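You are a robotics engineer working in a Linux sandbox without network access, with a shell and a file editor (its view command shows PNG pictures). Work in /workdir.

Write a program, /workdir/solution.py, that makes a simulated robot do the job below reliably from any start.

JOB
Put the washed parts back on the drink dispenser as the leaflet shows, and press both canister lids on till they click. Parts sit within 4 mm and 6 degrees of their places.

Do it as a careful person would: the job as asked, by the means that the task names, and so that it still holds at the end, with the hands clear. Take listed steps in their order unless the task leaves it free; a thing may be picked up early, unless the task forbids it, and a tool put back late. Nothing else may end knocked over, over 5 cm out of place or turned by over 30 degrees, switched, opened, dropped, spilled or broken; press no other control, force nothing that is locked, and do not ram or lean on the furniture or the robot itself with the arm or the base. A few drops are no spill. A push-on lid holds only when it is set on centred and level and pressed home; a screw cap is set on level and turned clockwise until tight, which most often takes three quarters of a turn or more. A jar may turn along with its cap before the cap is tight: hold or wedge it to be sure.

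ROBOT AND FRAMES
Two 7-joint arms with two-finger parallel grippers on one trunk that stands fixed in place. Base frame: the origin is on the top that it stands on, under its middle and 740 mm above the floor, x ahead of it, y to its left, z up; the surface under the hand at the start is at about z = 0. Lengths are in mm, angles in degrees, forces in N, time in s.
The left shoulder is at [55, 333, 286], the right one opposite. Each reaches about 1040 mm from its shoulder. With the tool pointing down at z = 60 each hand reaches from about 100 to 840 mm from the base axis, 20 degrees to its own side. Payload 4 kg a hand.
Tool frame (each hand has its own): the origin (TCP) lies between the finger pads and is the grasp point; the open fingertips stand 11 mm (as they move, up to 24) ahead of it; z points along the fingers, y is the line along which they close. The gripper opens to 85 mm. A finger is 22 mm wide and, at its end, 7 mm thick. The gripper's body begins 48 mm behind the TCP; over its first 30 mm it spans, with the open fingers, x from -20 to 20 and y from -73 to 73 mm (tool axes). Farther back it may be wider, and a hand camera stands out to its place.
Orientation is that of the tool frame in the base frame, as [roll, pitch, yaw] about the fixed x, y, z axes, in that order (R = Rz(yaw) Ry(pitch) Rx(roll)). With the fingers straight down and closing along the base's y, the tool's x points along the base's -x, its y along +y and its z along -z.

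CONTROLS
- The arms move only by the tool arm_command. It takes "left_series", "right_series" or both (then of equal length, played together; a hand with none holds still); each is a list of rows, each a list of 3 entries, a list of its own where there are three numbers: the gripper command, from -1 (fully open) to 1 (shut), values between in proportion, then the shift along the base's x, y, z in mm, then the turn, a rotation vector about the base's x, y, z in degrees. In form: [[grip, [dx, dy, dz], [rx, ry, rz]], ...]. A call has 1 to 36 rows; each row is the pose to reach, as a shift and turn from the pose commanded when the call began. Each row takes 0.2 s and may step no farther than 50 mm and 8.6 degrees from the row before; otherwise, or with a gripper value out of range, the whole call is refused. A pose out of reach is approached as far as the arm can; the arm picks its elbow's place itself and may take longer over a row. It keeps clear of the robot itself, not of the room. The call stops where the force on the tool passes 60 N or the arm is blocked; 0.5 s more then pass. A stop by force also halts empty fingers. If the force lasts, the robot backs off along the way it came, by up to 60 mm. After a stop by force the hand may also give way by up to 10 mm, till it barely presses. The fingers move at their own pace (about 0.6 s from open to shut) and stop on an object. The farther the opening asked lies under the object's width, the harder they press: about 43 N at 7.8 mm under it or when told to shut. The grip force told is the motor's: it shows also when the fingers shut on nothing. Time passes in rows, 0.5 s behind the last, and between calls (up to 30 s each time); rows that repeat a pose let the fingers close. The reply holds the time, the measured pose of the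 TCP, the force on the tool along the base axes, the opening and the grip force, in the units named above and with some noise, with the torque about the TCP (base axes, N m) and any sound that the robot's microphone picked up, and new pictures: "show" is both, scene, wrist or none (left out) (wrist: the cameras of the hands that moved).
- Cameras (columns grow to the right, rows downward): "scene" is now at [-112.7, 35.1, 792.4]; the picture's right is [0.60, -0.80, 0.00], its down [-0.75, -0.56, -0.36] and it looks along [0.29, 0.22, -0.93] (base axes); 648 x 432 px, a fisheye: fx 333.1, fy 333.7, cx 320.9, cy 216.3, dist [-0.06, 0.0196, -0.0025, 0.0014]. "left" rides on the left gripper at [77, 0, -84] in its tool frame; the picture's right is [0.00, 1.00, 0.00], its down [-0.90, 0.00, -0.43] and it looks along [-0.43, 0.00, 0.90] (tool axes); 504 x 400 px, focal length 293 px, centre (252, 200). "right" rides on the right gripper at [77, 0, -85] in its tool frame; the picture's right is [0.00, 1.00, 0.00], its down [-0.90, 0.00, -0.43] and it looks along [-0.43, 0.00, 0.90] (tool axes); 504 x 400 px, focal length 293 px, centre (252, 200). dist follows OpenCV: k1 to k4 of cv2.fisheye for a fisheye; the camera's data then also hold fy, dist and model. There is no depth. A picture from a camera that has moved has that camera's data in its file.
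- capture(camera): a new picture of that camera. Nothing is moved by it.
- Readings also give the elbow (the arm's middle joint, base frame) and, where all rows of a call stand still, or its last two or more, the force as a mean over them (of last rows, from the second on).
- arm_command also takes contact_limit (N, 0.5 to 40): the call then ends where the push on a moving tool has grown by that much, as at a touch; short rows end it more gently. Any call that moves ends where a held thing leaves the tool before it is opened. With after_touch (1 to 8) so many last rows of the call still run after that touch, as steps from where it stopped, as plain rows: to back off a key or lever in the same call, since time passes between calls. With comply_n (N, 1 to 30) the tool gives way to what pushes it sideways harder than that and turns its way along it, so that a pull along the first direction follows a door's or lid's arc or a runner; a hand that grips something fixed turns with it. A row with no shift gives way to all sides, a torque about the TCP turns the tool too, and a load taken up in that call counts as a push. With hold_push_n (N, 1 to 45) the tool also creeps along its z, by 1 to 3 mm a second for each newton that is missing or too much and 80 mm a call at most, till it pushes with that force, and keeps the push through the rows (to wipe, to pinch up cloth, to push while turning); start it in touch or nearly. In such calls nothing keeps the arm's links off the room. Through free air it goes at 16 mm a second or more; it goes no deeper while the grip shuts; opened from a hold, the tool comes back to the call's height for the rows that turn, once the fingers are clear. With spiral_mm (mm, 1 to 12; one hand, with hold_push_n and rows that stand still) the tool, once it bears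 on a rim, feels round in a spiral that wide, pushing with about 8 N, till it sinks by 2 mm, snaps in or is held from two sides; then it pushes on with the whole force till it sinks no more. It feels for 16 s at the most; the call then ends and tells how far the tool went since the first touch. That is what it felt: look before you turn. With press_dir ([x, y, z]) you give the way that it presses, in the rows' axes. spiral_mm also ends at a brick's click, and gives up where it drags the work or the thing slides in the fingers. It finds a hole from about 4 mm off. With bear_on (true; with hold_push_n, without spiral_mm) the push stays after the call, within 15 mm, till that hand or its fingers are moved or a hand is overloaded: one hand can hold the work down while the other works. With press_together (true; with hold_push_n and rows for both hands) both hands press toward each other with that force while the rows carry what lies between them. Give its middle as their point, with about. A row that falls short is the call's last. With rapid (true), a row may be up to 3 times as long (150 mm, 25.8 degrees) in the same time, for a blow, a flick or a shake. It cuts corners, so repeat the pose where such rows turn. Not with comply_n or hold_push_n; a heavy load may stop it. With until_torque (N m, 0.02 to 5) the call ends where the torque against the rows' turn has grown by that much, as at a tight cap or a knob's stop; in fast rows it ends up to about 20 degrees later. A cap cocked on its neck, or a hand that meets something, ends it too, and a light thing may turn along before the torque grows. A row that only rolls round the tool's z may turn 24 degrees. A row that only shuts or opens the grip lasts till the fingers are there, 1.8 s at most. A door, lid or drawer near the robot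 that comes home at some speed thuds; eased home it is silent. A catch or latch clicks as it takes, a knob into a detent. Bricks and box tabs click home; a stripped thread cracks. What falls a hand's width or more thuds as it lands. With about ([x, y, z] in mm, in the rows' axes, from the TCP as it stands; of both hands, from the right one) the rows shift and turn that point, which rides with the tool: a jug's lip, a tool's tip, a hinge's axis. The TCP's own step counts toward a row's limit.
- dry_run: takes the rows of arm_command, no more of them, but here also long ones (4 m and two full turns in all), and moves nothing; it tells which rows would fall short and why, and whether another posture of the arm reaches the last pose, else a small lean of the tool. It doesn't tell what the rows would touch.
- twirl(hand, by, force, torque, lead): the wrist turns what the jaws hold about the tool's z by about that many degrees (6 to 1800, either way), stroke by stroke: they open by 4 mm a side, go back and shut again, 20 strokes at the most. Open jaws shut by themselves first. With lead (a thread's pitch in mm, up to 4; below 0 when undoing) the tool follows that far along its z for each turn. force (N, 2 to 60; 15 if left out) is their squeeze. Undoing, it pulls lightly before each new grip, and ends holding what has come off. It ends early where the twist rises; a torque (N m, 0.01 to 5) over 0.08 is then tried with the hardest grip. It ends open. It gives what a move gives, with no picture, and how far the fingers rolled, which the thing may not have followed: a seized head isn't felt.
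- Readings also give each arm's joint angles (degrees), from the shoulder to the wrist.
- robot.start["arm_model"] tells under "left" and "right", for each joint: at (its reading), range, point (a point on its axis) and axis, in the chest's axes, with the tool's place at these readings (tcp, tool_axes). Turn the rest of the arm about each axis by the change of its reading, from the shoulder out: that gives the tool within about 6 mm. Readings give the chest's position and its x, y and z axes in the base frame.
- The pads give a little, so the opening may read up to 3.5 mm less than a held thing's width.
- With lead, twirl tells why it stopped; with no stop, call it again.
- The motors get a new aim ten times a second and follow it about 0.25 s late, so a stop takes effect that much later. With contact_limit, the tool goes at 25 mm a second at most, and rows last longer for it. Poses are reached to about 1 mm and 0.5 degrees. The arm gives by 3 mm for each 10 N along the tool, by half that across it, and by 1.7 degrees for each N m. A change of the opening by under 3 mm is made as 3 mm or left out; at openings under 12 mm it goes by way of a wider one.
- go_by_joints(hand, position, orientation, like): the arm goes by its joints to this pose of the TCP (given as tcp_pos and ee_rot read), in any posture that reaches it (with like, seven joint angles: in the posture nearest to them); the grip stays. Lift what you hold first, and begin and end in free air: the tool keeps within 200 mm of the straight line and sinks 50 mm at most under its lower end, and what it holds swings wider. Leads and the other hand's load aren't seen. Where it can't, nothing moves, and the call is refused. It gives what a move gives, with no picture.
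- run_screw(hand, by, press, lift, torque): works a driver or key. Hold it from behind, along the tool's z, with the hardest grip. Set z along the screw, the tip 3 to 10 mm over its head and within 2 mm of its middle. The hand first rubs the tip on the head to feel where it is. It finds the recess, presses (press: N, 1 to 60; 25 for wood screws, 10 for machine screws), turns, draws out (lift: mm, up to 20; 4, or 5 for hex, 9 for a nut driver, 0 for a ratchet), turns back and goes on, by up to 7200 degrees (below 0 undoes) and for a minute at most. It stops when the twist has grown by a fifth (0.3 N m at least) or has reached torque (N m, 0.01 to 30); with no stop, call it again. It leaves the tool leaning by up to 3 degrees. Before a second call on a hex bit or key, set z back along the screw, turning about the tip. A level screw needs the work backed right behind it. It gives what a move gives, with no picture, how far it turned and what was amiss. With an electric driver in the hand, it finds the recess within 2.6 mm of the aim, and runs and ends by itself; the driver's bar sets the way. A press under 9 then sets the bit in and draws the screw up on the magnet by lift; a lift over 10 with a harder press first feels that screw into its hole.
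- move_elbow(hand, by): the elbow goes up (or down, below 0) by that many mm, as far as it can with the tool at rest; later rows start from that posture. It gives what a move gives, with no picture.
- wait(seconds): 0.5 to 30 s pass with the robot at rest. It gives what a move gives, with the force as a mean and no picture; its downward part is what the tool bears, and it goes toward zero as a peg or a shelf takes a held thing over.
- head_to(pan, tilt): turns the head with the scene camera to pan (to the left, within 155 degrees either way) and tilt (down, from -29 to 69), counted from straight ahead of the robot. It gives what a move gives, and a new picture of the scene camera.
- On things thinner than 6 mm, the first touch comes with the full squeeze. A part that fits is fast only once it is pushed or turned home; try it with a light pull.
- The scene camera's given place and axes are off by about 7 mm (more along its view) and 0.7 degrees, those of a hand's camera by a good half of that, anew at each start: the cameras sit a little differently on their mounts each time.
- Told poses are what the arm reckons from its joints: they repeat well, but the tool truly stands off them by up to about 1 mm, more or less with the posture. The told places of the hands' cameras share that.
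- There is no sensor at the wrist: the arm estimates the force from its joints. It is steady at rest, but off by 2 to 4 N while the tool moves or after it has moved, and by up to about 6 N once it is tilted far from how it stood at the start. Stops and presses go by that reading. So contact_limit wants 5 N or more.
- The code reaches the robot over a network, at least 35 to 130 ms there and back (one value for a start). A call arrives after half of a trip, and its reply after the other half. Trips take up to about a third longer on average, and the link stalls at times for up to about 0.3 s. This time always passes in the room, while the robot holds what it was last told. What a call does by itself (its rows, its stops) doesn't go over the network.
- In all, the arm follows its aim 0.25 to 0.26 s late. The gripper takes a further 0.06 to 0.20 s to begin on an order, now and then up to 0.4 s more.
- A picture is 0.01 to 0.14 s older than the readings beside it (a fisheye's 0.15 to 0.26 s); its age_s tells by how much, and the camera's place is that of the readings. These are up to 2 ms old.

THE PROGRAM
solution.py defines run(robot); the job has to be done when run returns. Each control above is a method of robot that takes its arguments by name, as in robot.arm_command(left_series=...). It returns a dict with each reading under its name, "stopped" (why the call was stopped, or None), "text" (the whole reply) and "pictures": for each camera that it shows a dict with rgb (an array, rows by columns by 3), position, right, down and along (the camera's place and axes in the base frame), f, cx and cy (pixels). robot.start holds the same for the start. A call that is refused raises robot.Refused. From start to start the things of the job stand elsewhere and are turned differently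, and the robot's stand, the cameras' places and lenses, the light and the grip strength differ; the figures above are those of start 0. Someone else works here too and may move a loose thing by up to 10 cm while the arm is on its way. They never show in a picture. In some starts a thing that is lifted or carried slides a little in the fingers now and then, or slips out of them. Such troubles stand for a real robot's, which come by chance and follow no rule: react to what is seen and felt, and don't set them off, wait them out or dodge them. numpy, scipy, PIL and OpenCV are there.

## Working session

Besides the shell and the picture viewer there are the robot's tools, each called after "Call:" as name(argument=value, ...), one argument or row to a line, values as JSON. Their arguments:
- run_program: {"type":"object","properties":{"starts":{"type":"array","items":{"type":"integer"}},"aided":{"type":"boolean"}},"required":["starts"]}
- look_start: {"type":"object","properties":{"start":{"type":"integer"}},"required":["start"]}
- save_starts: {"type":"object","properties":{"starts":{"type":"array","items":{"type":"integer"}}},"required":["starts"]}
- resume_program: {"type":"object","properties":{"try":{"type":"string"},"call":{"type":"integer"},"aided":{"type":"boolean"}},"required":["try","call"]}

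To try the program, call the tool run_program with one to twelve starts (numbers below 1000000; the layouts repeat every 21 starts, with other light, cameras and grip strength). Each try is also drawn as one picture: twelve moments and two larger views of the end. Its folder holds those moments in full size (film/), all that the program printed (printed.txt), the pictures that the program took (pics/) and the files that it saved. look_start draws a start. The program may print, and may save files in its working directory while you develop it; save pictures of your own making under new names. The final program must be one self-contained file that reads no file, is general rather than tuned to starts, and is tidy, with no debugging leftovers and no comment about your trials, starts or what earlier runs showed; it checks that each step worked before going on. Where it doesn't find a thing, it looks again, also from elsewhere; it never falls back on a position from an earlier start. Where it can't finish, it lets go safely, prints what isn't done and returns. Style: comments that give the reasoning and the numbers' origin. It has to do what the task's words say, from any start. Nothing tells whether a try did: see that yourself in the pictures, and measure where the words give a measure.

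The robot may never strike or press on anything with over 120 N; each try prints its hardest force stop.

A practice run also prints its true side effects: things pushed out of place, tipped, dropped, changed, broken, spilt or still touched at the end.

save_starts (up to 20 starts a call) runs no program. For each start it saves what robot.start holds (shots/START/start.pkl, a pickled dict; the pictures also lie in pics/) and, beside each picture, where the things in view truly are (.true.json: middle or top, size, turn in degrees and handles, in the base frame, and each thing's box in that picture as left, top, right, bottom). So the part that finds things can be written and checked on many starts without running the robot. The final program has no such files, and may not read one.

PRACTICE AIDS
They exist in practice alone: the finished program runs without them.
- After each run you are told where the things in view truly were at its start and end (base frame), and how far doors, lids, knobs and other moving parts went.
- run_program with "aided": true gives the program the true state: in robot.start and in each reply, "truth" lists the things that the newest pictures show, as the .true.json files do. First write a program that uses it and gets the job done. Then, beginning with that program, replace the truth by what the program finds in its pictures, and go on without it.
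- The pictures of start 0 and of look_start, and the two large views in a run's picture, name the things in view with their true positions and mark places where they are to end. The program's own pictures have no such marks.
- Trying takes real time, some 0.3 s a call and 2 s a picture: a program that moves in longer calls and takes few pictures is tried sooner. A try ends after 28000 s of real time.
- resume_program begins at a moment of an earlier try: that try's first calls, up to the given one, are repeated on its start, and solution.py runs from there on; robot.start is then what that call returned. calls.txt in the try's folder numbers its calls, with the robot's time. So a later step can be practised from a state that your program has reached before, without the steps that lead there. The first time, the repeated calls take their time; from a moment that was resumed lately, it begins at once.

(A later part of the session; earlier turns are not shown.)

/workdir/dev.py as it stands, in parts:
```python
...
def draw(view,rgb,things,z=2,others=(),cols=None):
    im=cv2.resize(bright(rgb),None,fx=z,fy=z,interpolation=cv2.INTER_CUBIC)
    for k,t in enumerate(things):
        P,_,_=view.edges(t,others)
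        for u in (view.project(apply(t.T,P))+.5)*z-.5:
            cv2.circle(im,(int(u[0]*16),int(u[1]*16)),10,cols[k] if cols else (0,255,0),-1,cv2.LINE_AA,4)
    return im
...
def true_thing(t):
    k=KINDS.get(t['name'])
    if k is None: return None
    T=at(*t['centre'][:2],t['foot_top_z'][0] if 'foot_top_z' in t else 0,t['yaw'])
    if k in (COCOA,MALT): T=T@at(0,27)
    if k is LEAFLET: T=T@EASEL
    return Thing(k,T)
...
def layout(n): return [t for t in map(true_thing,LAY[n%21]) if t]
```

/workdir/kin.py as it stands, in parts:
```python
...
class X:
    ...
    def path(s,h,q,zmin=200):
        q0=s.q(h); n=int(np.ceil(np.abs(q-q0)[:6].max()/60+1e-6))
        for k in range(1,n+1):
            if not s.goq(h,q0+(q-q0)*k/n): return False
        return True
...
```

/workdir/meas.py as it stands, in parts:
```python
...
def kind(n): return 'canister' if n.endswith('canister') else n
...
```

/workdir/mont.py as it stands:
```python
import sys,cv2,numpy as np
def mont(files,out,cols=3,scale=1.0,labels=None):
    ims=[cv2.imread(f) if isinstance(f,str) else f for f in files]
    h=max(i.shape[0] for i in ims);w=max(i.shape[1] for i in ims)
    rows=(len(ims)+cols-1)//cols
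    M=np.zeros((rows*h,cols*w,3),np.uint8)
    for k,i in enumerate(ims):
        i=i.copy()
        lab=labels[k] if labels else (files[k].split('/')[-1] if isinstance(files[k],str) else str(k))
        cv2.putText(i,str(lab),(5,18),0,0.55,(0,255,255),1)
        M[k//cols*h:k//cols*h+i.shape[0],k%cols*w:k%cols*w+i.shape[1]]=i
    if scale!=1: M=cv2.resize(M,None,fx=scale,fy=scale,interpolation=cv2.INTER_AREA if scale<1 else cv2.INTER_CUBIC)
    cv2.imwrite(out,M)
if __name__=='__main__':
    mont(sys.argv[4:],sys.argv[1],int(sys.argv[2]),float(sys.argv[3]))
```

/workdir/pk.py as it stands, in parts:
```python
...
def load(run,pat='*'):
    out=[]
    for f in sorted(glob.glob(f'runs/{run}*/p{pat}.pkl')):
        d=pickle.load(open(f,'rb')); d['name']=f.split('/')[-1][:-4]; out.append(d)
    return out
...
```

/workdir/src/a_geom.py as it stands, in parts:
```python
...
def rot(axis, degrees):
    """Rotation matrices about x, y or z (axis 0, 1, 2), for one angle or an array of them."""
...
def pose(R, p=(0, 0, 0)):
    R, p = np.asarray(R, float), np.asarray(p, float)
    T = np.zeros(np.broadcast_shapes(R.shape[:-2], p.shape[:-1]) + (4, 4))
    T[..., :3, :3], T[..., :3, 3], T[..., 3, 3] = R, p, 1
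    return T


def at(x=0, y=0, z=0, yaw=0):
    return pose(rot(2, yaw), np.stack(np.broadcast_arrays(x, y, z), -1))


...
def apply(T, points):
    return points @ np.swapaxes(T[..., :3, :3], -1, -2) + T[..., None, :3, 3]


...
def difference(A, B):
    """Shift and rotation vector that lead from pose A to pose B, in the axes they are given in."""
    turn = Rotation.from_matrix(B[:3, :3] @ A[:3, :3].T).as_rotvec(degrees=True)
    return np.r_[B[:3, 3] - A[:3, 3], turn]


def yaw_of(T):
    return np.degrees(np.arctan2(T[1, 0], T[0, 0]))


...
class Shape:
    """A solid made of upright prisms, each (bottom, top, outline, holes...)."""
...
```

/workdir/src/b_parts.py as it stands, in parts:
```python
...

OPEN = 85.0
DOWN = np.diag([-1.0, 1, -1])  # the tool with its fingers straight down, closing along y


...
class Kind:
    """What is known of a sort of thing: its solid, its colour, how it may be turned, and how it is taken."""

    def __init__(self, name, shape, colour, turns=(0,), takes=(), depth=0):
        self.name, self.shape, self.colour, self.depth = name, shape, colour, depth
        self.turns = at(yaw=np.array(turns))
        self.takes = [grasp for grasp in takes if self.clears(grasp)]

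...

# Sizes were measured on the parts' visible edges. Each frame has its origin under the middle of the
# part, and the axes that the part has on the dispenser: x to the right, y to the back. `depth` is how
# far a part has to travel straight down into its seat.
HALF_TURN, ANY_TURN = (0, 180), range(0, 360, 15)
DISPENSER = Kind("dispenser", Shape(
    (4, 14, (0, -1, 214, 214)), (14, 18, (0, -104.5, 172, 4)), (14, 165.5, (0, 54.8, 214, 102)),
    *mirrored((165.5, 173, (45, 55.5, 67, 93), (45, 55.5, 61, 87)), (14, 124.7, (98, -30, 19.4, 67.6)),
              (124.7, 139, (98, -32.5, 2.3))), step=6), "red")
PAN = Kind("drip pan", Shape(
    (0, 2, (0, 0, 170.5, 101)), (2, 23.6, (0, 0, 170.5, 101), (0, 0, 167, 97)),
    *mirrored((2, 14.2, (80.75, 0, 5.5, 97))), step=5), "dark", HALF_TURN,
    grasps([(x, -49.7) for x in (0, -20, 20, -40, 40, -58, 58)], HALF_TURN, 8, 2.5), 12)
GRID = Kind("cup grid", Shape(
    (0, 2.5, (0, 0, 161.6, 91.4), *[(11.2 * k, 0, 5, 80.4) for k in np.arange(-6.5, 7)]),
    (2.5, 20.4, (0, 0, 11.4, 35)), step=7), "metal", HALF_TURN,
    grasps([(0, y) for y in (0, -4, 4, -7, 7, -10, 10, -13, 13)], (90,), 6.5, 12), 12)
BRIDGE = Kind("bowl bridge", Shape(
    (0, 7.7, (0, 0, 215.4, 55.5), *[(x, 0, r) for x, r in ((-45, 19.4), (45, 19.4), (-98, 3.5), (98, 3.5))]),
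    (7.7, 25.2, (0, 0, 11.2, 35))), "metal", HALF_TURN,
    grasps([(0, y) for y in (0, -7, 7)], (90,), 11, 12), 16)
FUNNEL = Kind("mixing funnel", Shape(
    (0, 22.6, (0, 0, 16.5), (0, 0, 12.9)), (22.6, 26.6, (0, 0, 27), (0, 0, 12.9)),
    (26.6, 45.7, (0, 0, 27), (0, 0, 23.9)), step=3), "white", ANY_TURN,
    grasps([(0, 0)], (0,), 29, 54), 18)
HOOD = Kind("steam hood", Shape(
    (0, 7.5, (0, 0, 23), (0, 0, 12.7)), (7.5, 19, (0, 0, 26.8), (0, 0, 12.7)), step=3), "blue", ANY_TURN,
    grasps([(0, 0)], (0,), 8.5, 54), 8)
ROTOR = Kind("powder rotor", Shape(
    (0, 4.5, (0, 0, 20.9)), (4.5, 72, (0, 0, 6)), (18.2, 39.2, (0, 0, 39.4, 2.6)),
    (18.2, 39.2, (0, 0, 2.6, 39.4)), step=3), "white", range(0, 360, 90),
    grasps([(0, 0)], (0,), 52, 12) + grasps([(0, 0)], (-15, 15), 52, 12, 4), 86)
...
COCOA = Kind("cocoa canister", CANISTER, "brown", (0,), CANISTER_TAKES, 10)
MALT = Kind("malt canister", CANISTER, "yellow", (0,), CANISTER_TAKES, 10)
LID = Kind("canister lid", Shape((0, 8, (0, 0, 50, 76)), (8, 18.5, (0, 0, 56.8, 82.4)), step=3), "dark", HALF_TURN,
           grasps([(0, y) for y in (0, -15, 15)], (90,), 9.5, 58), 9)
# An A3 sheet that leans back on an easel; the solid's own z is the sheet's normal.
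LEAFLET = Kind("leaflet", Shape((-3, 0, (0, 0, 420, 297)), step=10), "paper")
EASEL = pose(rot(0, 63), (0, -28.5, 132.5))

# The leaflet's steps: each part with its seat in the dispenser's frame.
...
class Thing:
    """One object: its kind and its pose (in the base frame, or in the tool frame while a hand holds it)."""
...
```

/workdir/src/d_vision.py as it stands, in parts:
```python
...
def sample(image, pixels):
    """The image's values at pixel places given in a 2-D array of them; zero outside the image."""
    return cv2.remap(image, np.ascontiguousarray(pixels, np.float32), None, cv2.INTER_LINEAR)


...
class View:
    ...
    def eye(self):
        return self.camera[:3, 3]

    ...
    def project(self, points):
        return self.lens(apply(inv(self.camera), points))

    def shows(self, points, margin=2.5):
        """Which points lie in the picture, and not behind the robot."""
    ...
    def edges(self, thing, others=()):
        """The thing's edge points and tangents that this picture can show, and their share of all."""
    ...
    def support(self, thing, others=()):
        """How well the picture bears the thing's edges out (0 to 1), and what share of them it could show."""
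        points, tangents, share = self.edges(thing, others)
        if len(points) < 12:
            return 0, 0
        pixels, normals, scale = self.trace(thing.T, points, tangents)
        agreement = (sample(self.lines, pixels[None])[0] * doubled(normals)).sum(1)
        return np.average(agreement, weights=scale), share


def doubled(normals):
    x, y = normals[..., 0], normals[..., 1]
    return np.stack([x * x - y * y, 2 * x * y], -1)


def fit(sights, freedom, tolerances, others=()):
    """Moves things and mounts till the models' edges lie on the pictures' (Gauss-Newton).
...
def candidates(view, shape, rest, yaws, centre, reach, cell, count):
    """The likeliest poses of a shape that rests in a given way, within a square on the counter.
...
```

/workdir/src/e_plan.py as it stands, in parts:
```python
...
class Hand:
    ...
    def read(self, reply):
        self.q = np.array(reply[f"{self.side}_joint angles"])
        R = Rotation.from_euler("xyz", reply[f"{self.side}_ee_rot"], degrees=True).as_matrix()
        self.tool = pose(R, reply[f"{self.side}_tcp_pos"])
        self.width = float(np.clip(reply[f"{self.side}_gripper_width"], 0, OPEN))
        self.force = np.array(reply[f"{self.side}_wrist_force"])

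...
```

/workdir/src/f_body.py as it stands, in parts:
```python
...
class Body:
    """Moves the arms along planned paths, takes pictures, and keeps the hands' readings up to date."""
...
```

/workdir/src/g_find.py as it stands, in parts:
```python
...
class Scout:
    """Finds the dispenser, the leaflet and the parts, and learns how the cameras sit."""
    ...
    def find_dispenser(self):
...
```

View /workdir/v/a.png

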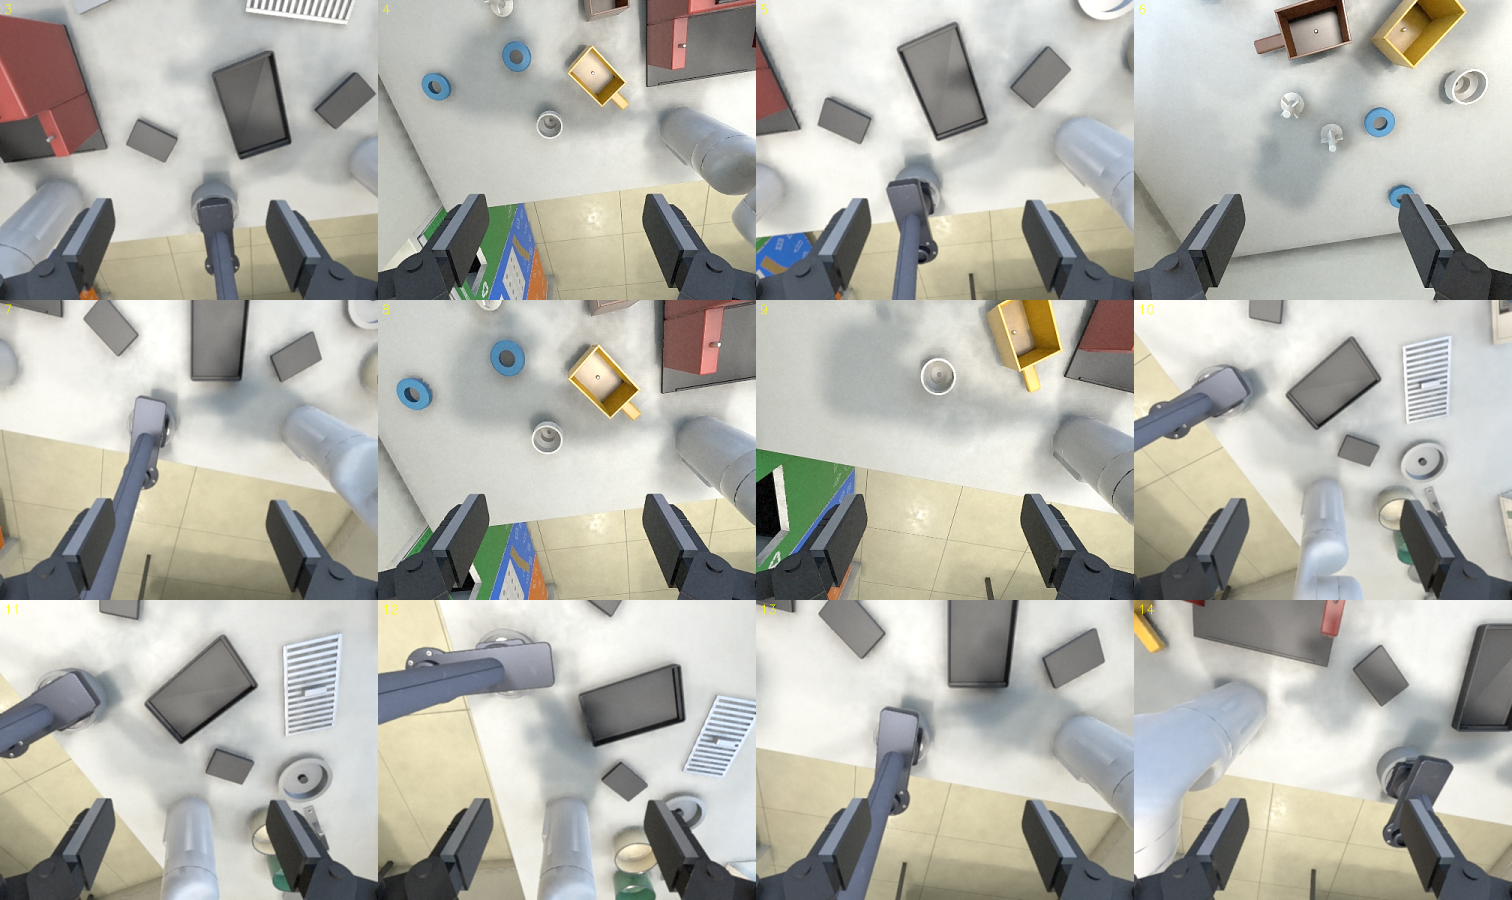

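```bash
cd /workdir; cat >> src/d_vision.py <<'E'
E
python3 - <<'E'
s=open('/workdir/src/d_vision.py').read()
s=s.replace('''        return np.average(agreement, weights=scale), share

''','''        return np.average(agreement, weights=scale), share

    def tint(self, thing, others=()):
        """The thing's colour just inside its edges, against the counter's: lightness, redness and blueness."""
        inside = 0.8 * self.edges(thing, others)[0] + 0.2 * thing.shape.middle
        red, green, blue = sample(self.colour, self.project(apply(thing.T, inside))[None])[0].T
        return np.median([green, red - green, blue - green], axis=1)

''')
open('/workdir/src/d_vision.py','w').write(s)
E
cat > /tmp/t7.py <<'E'
__import__('sys').path.insert(0,'/workdir')
from dev import *
class R: 
    def __init__(s,st): s.start=st
rows={}
for s in range(40):
    st=pickle.load(open(f'shots/{s}/start.pkl','rb')); b=Body(R(st)); sc=Scout(b); th=layout(s)
    for v in sc.views:
        for t in th:
            if t.kind in (DISPENSER,LEAFLET): continue
            T=t.T
            if v.support(t,th)[1]>.6 and norm(v.eye-T[:3,3])<750:
                fit([(t,v)],{t:[4,4,0,0,0,3]},[3,2,2,1.5,1],th)
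                rows.setdefault(t.kind.name,[]).append([*v.support(t,th),*v.tint(t,th),norm(difference(T,t.T)[:2]),norm(v.eye-T[:3,3])]); t.T=T
np.set_printoptions(precision=2)
for k,r in rows.items():
    r=np.array(r); print(k,len(r)); print(np.percentile(r,[0,10,50,90,100],axis=0).T[[0,2,3,4,5]].tolist().__repr__()[:0],*[np.percentile(r[:,i],[0,10,50,90,100]) for i in (0,2,3,4,5)],sep='  ')
E
python3 /tmp/t7.py
```

```text
mixing funnel 44
  [0.32 0.38 0.52 0.59 0.64]  [-0.56 -0.43 -0.32 -0.25 -0.11]  [-0.03  0.    0.03  0.04  0.07]  [-0.08 -0.05 -0.03  0.    0.03]  [0.22 0.65 1.47 3.24 3.86]
cocoa canister 28
  [0.4  0.46 0.52 0.55 0.57]  [-2.25 -1.82 -1.47 -1.12 -0.97]  [0.16 0.25 0.34 0.44 0.51]  [-0.25 -0.22 -0.17 -0.09 -0.07]  [0.12 0.48 1.52 3.29 4.8 ]
powder rotor 55
  [0.06 0.32 0.39 0.44 0.48]  [-0.28 -0.19 -0.07  0.04  0.11]  [-0.03  0.    0.02  0.03  0.05]  [-0.06 -0.04 -0.02  0.01  0.08]  [0.16 0.67 1.54 3.16 4.68]
steam hood 49
  [0.16 0.6  0.67 0.7  0.75]  [-0.75 -0.62 -0.47 -0.28  0.01]  [-0.67 -0.61 -0.56 -0.39  0.63]  [0.12 0.28 0.33 0.35 0.4 ]  [0.29 0.82 1.49 3.69 5.1 ]
malt canister 27
  [0.43 0.47 0.53 0.58 0.59]  [-0.88 -0.77 -0.59 -0.46 -0.41]  [0.25 0.27 0.31 0.34 0.34]  [-1.22 -1.12 -0.88 -0.7  -0.55]  [0.15 0.73 1.85 3.07 4.1 ]
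cup grid 24
  [0.48 0.57 0.72 0.84 0.87]  [-0.63 -0.23 -0.07  0.18  0.24]  [-0.04 -0.04  0.01  0.03  0.05]  [-0.06 -0.02  0.02  0.09  0.11]  [0.28 0.47 1.62 2.66 3.53]
bowl bridge 35
  [0.33 0.41 0.5  0.6  0.69]  [-0.33 -0.25 -0.16 -0.07 -0.  ]  [-0.06 -0.04 -0.03 -0.01 -0.  ]  [0.02 0.04 0.06 0.09 0.11]  [0.08 0.38 1.31 3.   4.88]
canister lid 53
  [0.39 0.63 0.7  0.76 0.79]  [-1.24 -1.13 -0.92 -0.73 -0.67]  [-0.06 -0.04 -0.01  0.01  0.05]  [-0.07  0.02  0.07  0.1   0.13]  [0.19 0.49 1.31 2.8  4.65]
drip pan 13
  [0.5  0.59 0.62 0.65 0.67]  [-1.29 -1.2  -0.88 -0.81 -0.8 ]  [-0.05 -0.    0.01  0.03  0.05]  [0.01 0.01 0.02 0.05 0.13]  [0.28 0.43 1.55 2.59 7.15]
```

```bash
cd /workdir; python3 - <<'E'
s=open('/workdir/src/b_parts.py').read()
s=s.replace('''    def __init__(self, name, shape, colour, turns=(0,), takes=(), depth=0):
        self.name, self.shape, self.colour, self.depth = name, shape, colour, depth
        self.turns = at(yaw=np.array(turns))
''','''    def __init__(self, name, shape, colour, turns=(0,), takes=(), depth=0, rest=np.eye(4)):
        self.name, self.shape, self.colour, self.depth, self.rest = name, shape, colour, depth, rest
        self.turns = at(yaw=np.array(turns))
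        # Yaws to try in a search: close enough that no edge is more than 3 mm from one of them.
        step = np.degrees(6 / norm(shape.half[:2]))
        self.yaws = [0] if turns is ANY_TURN else np.arange(0, 360 / len(turns), max(step, 3))
''')
s=s.replace('''HALF_TURN, ANY_TURN = (0, 180), range(0, 360, 15)
''','''''')
s=s.replace('''OPEN = 85.0
''','''OPEN = 85.0
HALF_TURN, ANY_TURN = (0, 180), range(0, 360, 15)  # the turns that leave a part looking the same
''')
s=s.replace('''# Sizes were measured''','''# Colours, as the range of lightness, redness and blueness (logarithms, against the counter's).
PALE = np.array([(-0.8, -0.14, -0.17), (0.7, 0.16, 0.22)])
DARK = np.array([(-2.0, -0.15, -0.15), (-0.45, 0.13, 0.25)])
BLUE = np.array([(-1.5, -1.2, 0.1), (0.3, -0.22, 0.8)])
BROWN = np.array([(-2.8, 0.12, -0.4), (-0.5, 0.7, 0)])
YELLOW = np.array([(-1.5, 0.1, -1.8), (0.2, 0.55, -0.42)])
ANY_COLOUR = np.array([(-9, -9, -9), (9, 9, 9)])

# Sizes were measured''')
for a,b in (('"red"','ANY_COLOUR'),('"dark"','DARK'),('"metal"','PALE'),('"white"','PALE'),('"blue"','BLUE'),('"brown"','BROWN'),('"yellow"','YELLOW')): s=s.replace(a,b)
s=s.replace('''LEAFLET = Kind("leaflet", Shape((-3, 0, (0, 0, 420, 297)), step=10), "paper")
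EASEL = pose(rot(0, 63), (0, -28.5, 132.5))
''','''LEAFLET = Kind("leaflet", Shape((-3, 0, (0, 0, 420, 297)), step=10), ANY_COLOUR,
               rest=pose(rot(0, 63), (0, -28.5, 132.5)))
''')
open('/workdir/src/b_parts.py','w').write(s)
s=open('/workdir/dev.py').read().replace('T=T@EASEL','T=T@k.rest'); open('/workdir/dev.py','w').write(s)
E
cat > /tmp/t8.py <<'E'
__import__('sys').path.insert(0,'/workdir')
from dev import *
from multiprocessing import Pool
class R: 
    def __init__(s,st): s.start=st
KS=(PAN,GRID,BRIDGE,FUNNEL,HOOD,ROTOR,COCOA,MALT,LID)
def one(s):
    st=pickle.load(open(f'shots/{s}/start.pkl','rb')); b=Body(R(st)); sc=Scout(b); sc.find_dispenser(); th=layout(s); D=b.room.dispenser; out=[]
    x,y=np.meshgrid(np.arange(-500,601,180),np.arange(-250,301,180)); tiles=apply(D.T,np.c_[x.ravel(),y.ravel(),0*x.ravel()])
    for vi,v in enumerate(sc.views):
        t0=time.time(); cs=[c for c in tiles if norm(c-v.eye)<680 and v.shows(c+np.array([[0,0,0],[60,60,0],[-60,60,0],[60,-60,0],[-60,-60,0]])).any()]
        for k in KS:
            for c in cs:
                for score,T in candidates(v,k.shape,k.rest,k.yaws,c[:2],96,3,2):
                    if score<.1: continue
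                    t=Thing(k,T)
                    if v.support(t,[D])[1]<.4: continue
                    ti=v.tint(t,[D])
                    if (ti<k.colour[0]).any() or (ti>k.colour[1]).any(): continue
                    fit([(t,v)],{t:[4,4,0,0,0,3]},[3,2,1.5,1],[D]); sup,share=v.support(t,[D])
                    d=min([norm(u.T[:2,3]-t.T[:2,3]) for u in th if u.kind is k]+[999])
                    near=min([(norm(u.T[:2,3]-t.T[:2,3]),u.kind.name) for u in th])
                    out.append((s,vi,k.name,score,sup,share,d,t.T[:2,3],apply(inv(D.T),t.T[:3,3])[0][:2],near))
        for u in th:
            if u.kind in KS and v.support(u,th)[1]>.7 and norm(u.T[:3,3]-v.eye)<620 and not any(o[1]==vi and o[2]==u.kind.name and norm(o[7]-u.T[:2,3])<8 for o in out): print('missed',s,vi,u.kind.name,u.T[:2,3],v.support(u,th))
        if s<2: print(len(cs),time.time()-t0)
    return out
with Pool(2) as p: O=sum(p.map(one,range(21),1),[])
pickle.dump(O,open('/tmp/O.pkl','wb'))
np.set_printoptions(precision=2)
for k in KS:
    t=np.array([o[3:6] for o in O if o[2]==k.name and o[6]<8]); f=sorted([o for o in O if o[2]==k.name and o[6]>=8],key=lambda o:-o[4])
    print(k.name,len(t),'score',np.percentile(t[:,0],[0,10,50]),'sup',np.percentile(t[:,1],[0,10,50]),len(f))
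    for o in f[:5]: print('    ',o[:2],np.array(o[3:7]),o[8].round(),round(o[9][0]),o[9][1])
E
OMP_NUM_THREADS=1 python3 /tmp/t8.py
```

```text
drip pan 16 score [0.14 0.15 0.23] sup [0.48 0.52 0.58] 58
     (3, 1) [  0.18   0.48   0.48 102.21] [298.  -7.] 30 cup grid
     (3, 1) [  0.2    0.46   0.45 117.19] [283.  -4.] 18 cup grid
     (1, 1) [  0.14   0.41   0.43 532.18] [-59. -23.] 62 dispenser
     (18, 0) [  0.14   0.39   0.34 506.27] [-58. -23.] 61 dispenser
     (20, 0) [  0.17   0.38   0.43 417.92] [-28. -55.] 66 dispenser
cup grid 17 score [0.2  0.24 0.43] sup [0.47 0.56 0.68] 260
     (17, 1) [ 0.32  0.76  0.8  11.42] [266.  20.] 11 cup grid
     (17, 1) [ 0.33  0.76  0.8  11.42] [266.  20.] 11 cup grid
     (3, 0) [ 0.47  0.75  1.   10.65] [275.  22.] 11 cup grid
     (0, 1) [ 0.47  0.69  0.98 10.49] [487.  97.] 10 cup grid
     (18, 1) [ 0.43  0.66  1.   25.39] [251. 115.] 25 cup grid
bowl bridge 22 score [0.14 0.2  0.29] sup [0.18 0.41 0.52] 423
     (4, 1) [ 0.12  0.39  0.47 49.87] [195.  21.] 50 bowl bridge
     (10, 1) [ 0.11  0.37  0.53 90.65] [164.  -9.] 91 bowl bridge
     (17, 1) [ 0.14  0.36  0.61 87.74] [167.  -7.] 88 bowl bridge
     (18, 1) [ 0.16  0.33  0.72 87.34] [157. -43.] 87 bowl bridge
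     (5, 1) [ 0.18  0.32  0.75 38.23] [177. -30.] 38 bowl bridge
mixing funnel 31 score [0.24 0.29 0.39] sup [0.33 0.37 0.5 ] 269
     (18, 1) [  0.13   0.27   0.52 999.  ] [606.  38.] 155 canister lid
     (2, 1) [  0.11   0.24   0.44 474.68] [238. -46.] 38 cup grid
     (3, 0) [  0.21   0.24   1.   727.73] [316. 356.] 235 canister lid
     (3, 0) [  0.22   0.23   1.   725.11] [315. 353.] 233 canister lid
     (13, 0) [  0.19   0.23   0.84 776.94] [295. 359.] 52 leaflet
steam hood 29 score [0.26 0.44 0.48] sup [0.58 0.62 0.68] 2
     (17, 0) [0.27 0.35 1.   9.58] [-188.  208.] 10 steam hood
     (8, 0) [ 0.12  0.1   1.   10.69] [-235. -208.] 11 steam hood
powder rotor 31 score [0.19 0.21 0.25] sup [0.3  0.32 0.38] 233
     (0, 1) [  0.12   0.34   0.39 191.17] [-117.  219.] 35 mixing funnel
     (18, 0) [  0.14   0.31   0.38 436.73] [-530.  -82.] 25 mixing funnel
     (16, 1) [  0.17   0.3    0.6  591.16] [304. -52.] 28 cup grid
     (8, 1) [  0.14   0.29   0.42 500.8 ] [301. 104.] 72 cup grid
     (16, 1) [  0.14   0.27   0.7  594.71] [303. -31.] 32 cup grid
cocoa canister 19 score [0.23 0.25 0.33] sup [0.43 0.47 0.5 ] 19
     (15, 0) [ 0.3   0.32  1.   20.7 ] [-265.  198.] 21 cocoa canister
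     (12, 0) [ 0.22  0.26  1.   26.11] [-165.  -27.] 26 cocoa canister
     (4, 0) [0.18 0.26 1.   9.92] [-222. -198.] 10 cocoa canister
     (11, 0) [ 0.2   0.25  0.96 75.12] [-148.  -59.] 75 cocoa canister
     (12, 0) [ 0.25  0.25  1.   23.61] [-164.   23.] 24 cocoa canister
malt canister 27 score [0.19 0.26 0.35] sup [0.42 0.47 0.51] 18
     (2, 0) [ 0.15  0.28  0.95 17.56] [-288.   27.] 18 malt canister
     (12, 0) [ 0.2   0.27  1.   27.11] [-257.  -34.] 27 malt canister
     (17, 0) [ 0.22  0.26  1.   17.92] [-284.    6.] 18 malt canister
     (5, 0) [ 0.22  0.26  1.   26.19] [-244.  -81.] 26 malt canister
     (12, 0) [ 0.22  0.25  1.   23.12] [-269.   15.] 23 malt canister
canister lid 31 score [0.21 0.29 0.41] sup [0.6  0.63 0.7 ] 146
     (17, 1) [  0.45   0.76   0.75 255.88] [270.   0.] 9 cup grid
     (14, 1) [  0.15   0.6    0.45 251.48] [514. -98.] 42 drip pan
     (3, 0) [  0.3    0.52   0.66 440.79] [ 81. -66.] 98 bowl bridge
     (4, 1) [ 0.23  0.51  0.7  18.79] [522. -22.] 19 canister lid
     (15, 1) [  0.32   0.5    1.   129.92] [408. 104.] 50 drip pan
```

```bash
cd /workdir; cat > /tmp/t9.py <<'E'
__import__('sys').path.insert(0,'/workdir')
from dev import *
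from multiprocessing import Pool
class R: 
    def __init__(s,st): s.start=st
def one(s):
    st=pickle.load(open(f'shots/{s}/start.pkl','rb')); b=Body(R(st)); sc=Scout(b); sc.find_dispenser(); th=layout(s); D=b.room.dispenser; out=[]
    v=sc.scenes[0]; t0=time.time()
    if v.support(D)[1]>.3: fit([(D,v)],{v.mount:[5,5,8,.6,.6,.6]},[4,3,3,2,2,1.5])
    for x in (-300,0,300,600):
        c=apply(D.T,np.array([x,330,0.]))[0]
        for score,T in candidates(v,LEAFLET.shape,LEAFLET.rest,yaw_of(D.T)+np.arange(-30,31,3),c[:2],160,8,3):
            t=Thing(LEAFLET,T); fit([(t,v)],{t:[10,6,10,1,3,3]},[4,3,3,2,2,1.5],[D]); sup,share=v.support(t,[D])
            L=[u for u in th if u.kind is LEAFLET]
            out.append((sup*share**.5,sup,share,score,difference(L[0].T,t.T) if L else apply(inv(D.T),t.T[:3,3])[0],t,v.tint(t) if share>0 else 0))
    out.sort(key=lambda o:-o[0])
    L=[u for u in th if u.kind is LEAFLET]
    return f'{s} {v.support(L[0],[D])[1] if L else -1:.2f} '+' | '.join(f'{o[1]:.2f} {o[2]:.2f} {o[3]:.2f} {o[4][[0,1,2,-1]].round()} {o[6]}' for o in out[:2])+f' {time.time()-t0:.1f}', draw(v,st['pictures']['scene']['rgb'],[o[5] for o in out[:1]],1)
with Pool(2) as p: O=p.map(one,range(21),1)
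for o in O: print(o[0])
mont([o[1] for o in O[:9]],'v/a.png',3,.8)
E
OMP_NUM_THREADS=1 python3 /tmp/t9.py
```

```text
0 0.79 0.41 0.77 0.19 [13.  3.  2.  0.] [-0.1  0.  -0. ] | 0.37 0.68 0.21 [-184.  372.    0.    7.] [-0.3 -0.   0. ] 0.3
1 -1.00 0.39 0.94 0.17 [-176.  293.  132.  132.] [-0.1 -0.1  0.1] | 0.32 1.00 0.15 [-134.  294.  129.  129.] [-0.1 -0.1  0.1] 0.3
2 0.71 0.46 0.72 0.27 [8. 1. 1. 1.] [-0.1  0.  -0.1] | 0.36 0.78 0.15 [-193.  390.   -0.    3.] [-0.4 -0.   0. ] 0.4
3 -1.00 0.56 0.91 0.32 [253. 312. 139. 139.] [-0.1  0.  -0.1] | 0.38 0.84 0.20 [132. 316. 137. 137.] [-0.1  0.  -0.1] 0.3
4 0.87 0.50 0.86 0.24 [ -1. -11.   3.  -0.] [-0.  0. -0.] | 0.40 0.80 0.17 [  10. -121.   -1.    4.] [ 0.  0. -0.] 0.4
5 0.78 0.59 0.78 0.31 [ 3. 24.  0. -0.] [-0.1  0.   0. ] | 0.56 0.56 0.13 [123. 737.   2.  33.] [-0.5 -0.   0. ] 0.4
6 0.83 0.50 0.83 0.22 [12. -2. -1.  3.] [-0.  0.  0.] | 0.50 0.51 0.12 [163. 769.   2.  36.] [-0.4  0.   0. ] 0.4
7 0.78 0.61 0.75 0.31 [ -7. -19.  10.  -2.] [-0.1  0.  -0.1] | 0.43 0.79 0.19 [ -5. 101.   7.   1.] [-0.1  0.  -0.1] 0.3
8 -1.00 0.62 0.93 0.37 [347. 305. 137. 137.] [-0.1  0.  -0.1] | 0.42 0.79 0.22 [ -4. 146. 135. 135.] [-0.3 -0.   0. ] 0.3
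9 0.84 0.62 0.82 0.30 [11.  5.  4.  1.] [-0.1  0.  -0.1] | 0.44 0.87 0.23 [-145.  403.    5.   -4.] [-0.2 -0.   0. ] 0.4
10 0.76 0.53 0.74 0.22 [6. 4. 3. 0.] [-0.1  0.  -0. ] | 0.31 0.89 0.16 [  15. -104.    2.    3.] [-0.  0. -0.] 0.4
11 0.90 0.48 0.90 0.27 [-4. -7.  1.  2.] [ 0.  0. -0.] | 0.54 0.57 0.09 [177. 830.  -0.  26.] [-0.4 -0.  -0. ] 0.3
12 0.78 0.49 0.78 0.26 [-2. -5.  3.  0.] [-0.1  0.   0. ] | 0.40 0.77 0.16 [-166.  367.   -1.    2.] [-0.2 -0.1  0.1] 0.3
13 0.82 0.52 0.83 0.25 [-8. -3.  1. -1.] [-0.2  0.  -0.1] | 0.50 0.63 0.25 [-149.  386.    0.   15.] [-0.4 -0.   0. ] 0.3
14 0.82 0.55 0.83 0.25 [ 8. -2.  2.  1.] [-0.1  0.   0. ] | 0.38 0.73 0.17 [ 1. 47.  1. -0.] [-0.1  0.   0. ] 0.3
15 0.81 0.44 0.81 0.20 [ 5. -1.  3. -1.] [-0.1  0.  -0. ] | 0.32 0.89 0.12 [-154. -276.   -5.    7.] [-0.1 -0.   0. ] 0.3
16 -1.00 0.59 1.00 0.33 [210. 324. 140. 140.] [-0.1  0.   0.1] | 0.48 1.00 0.28 [250. 340. 135. 135.] [-0.1 -0.   0.1] 0.3
17 0.77 0.49 0.77 0.28 [-9. -3.  2.  2.] [-0.1  0.  -0. ] | 0.40 0.93 0.20 [-171. -301.    0.  -10.] [-0.1 -0.   0.1] 0.3
18 0.76 0.54 0.77 0.30 [ 6. -0.  5.  1.] [-0.1  0.  -0. ] | 0.34 0.72 0.11 [-131.  458.   -8.   -3.] [-0.4  0.   0. ] 0.3
19 0.83 0.65 0.82 0.29 [ 3.  1.  5. -1.] [-0.  0. -0.] | 0.37 0.94 0.21 [  4. 117.   6.   1.] [-0.  0. -0.] 0.3
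20 0.76 0.48 0.75 0.23 [ 6. -1. -1.  3.] [-0.1  0.  -0. ] | 0.50 0.67 0.19 [-114. -401.   -9.    1.] [ 0.  -0.1  0.1] 0.3
```

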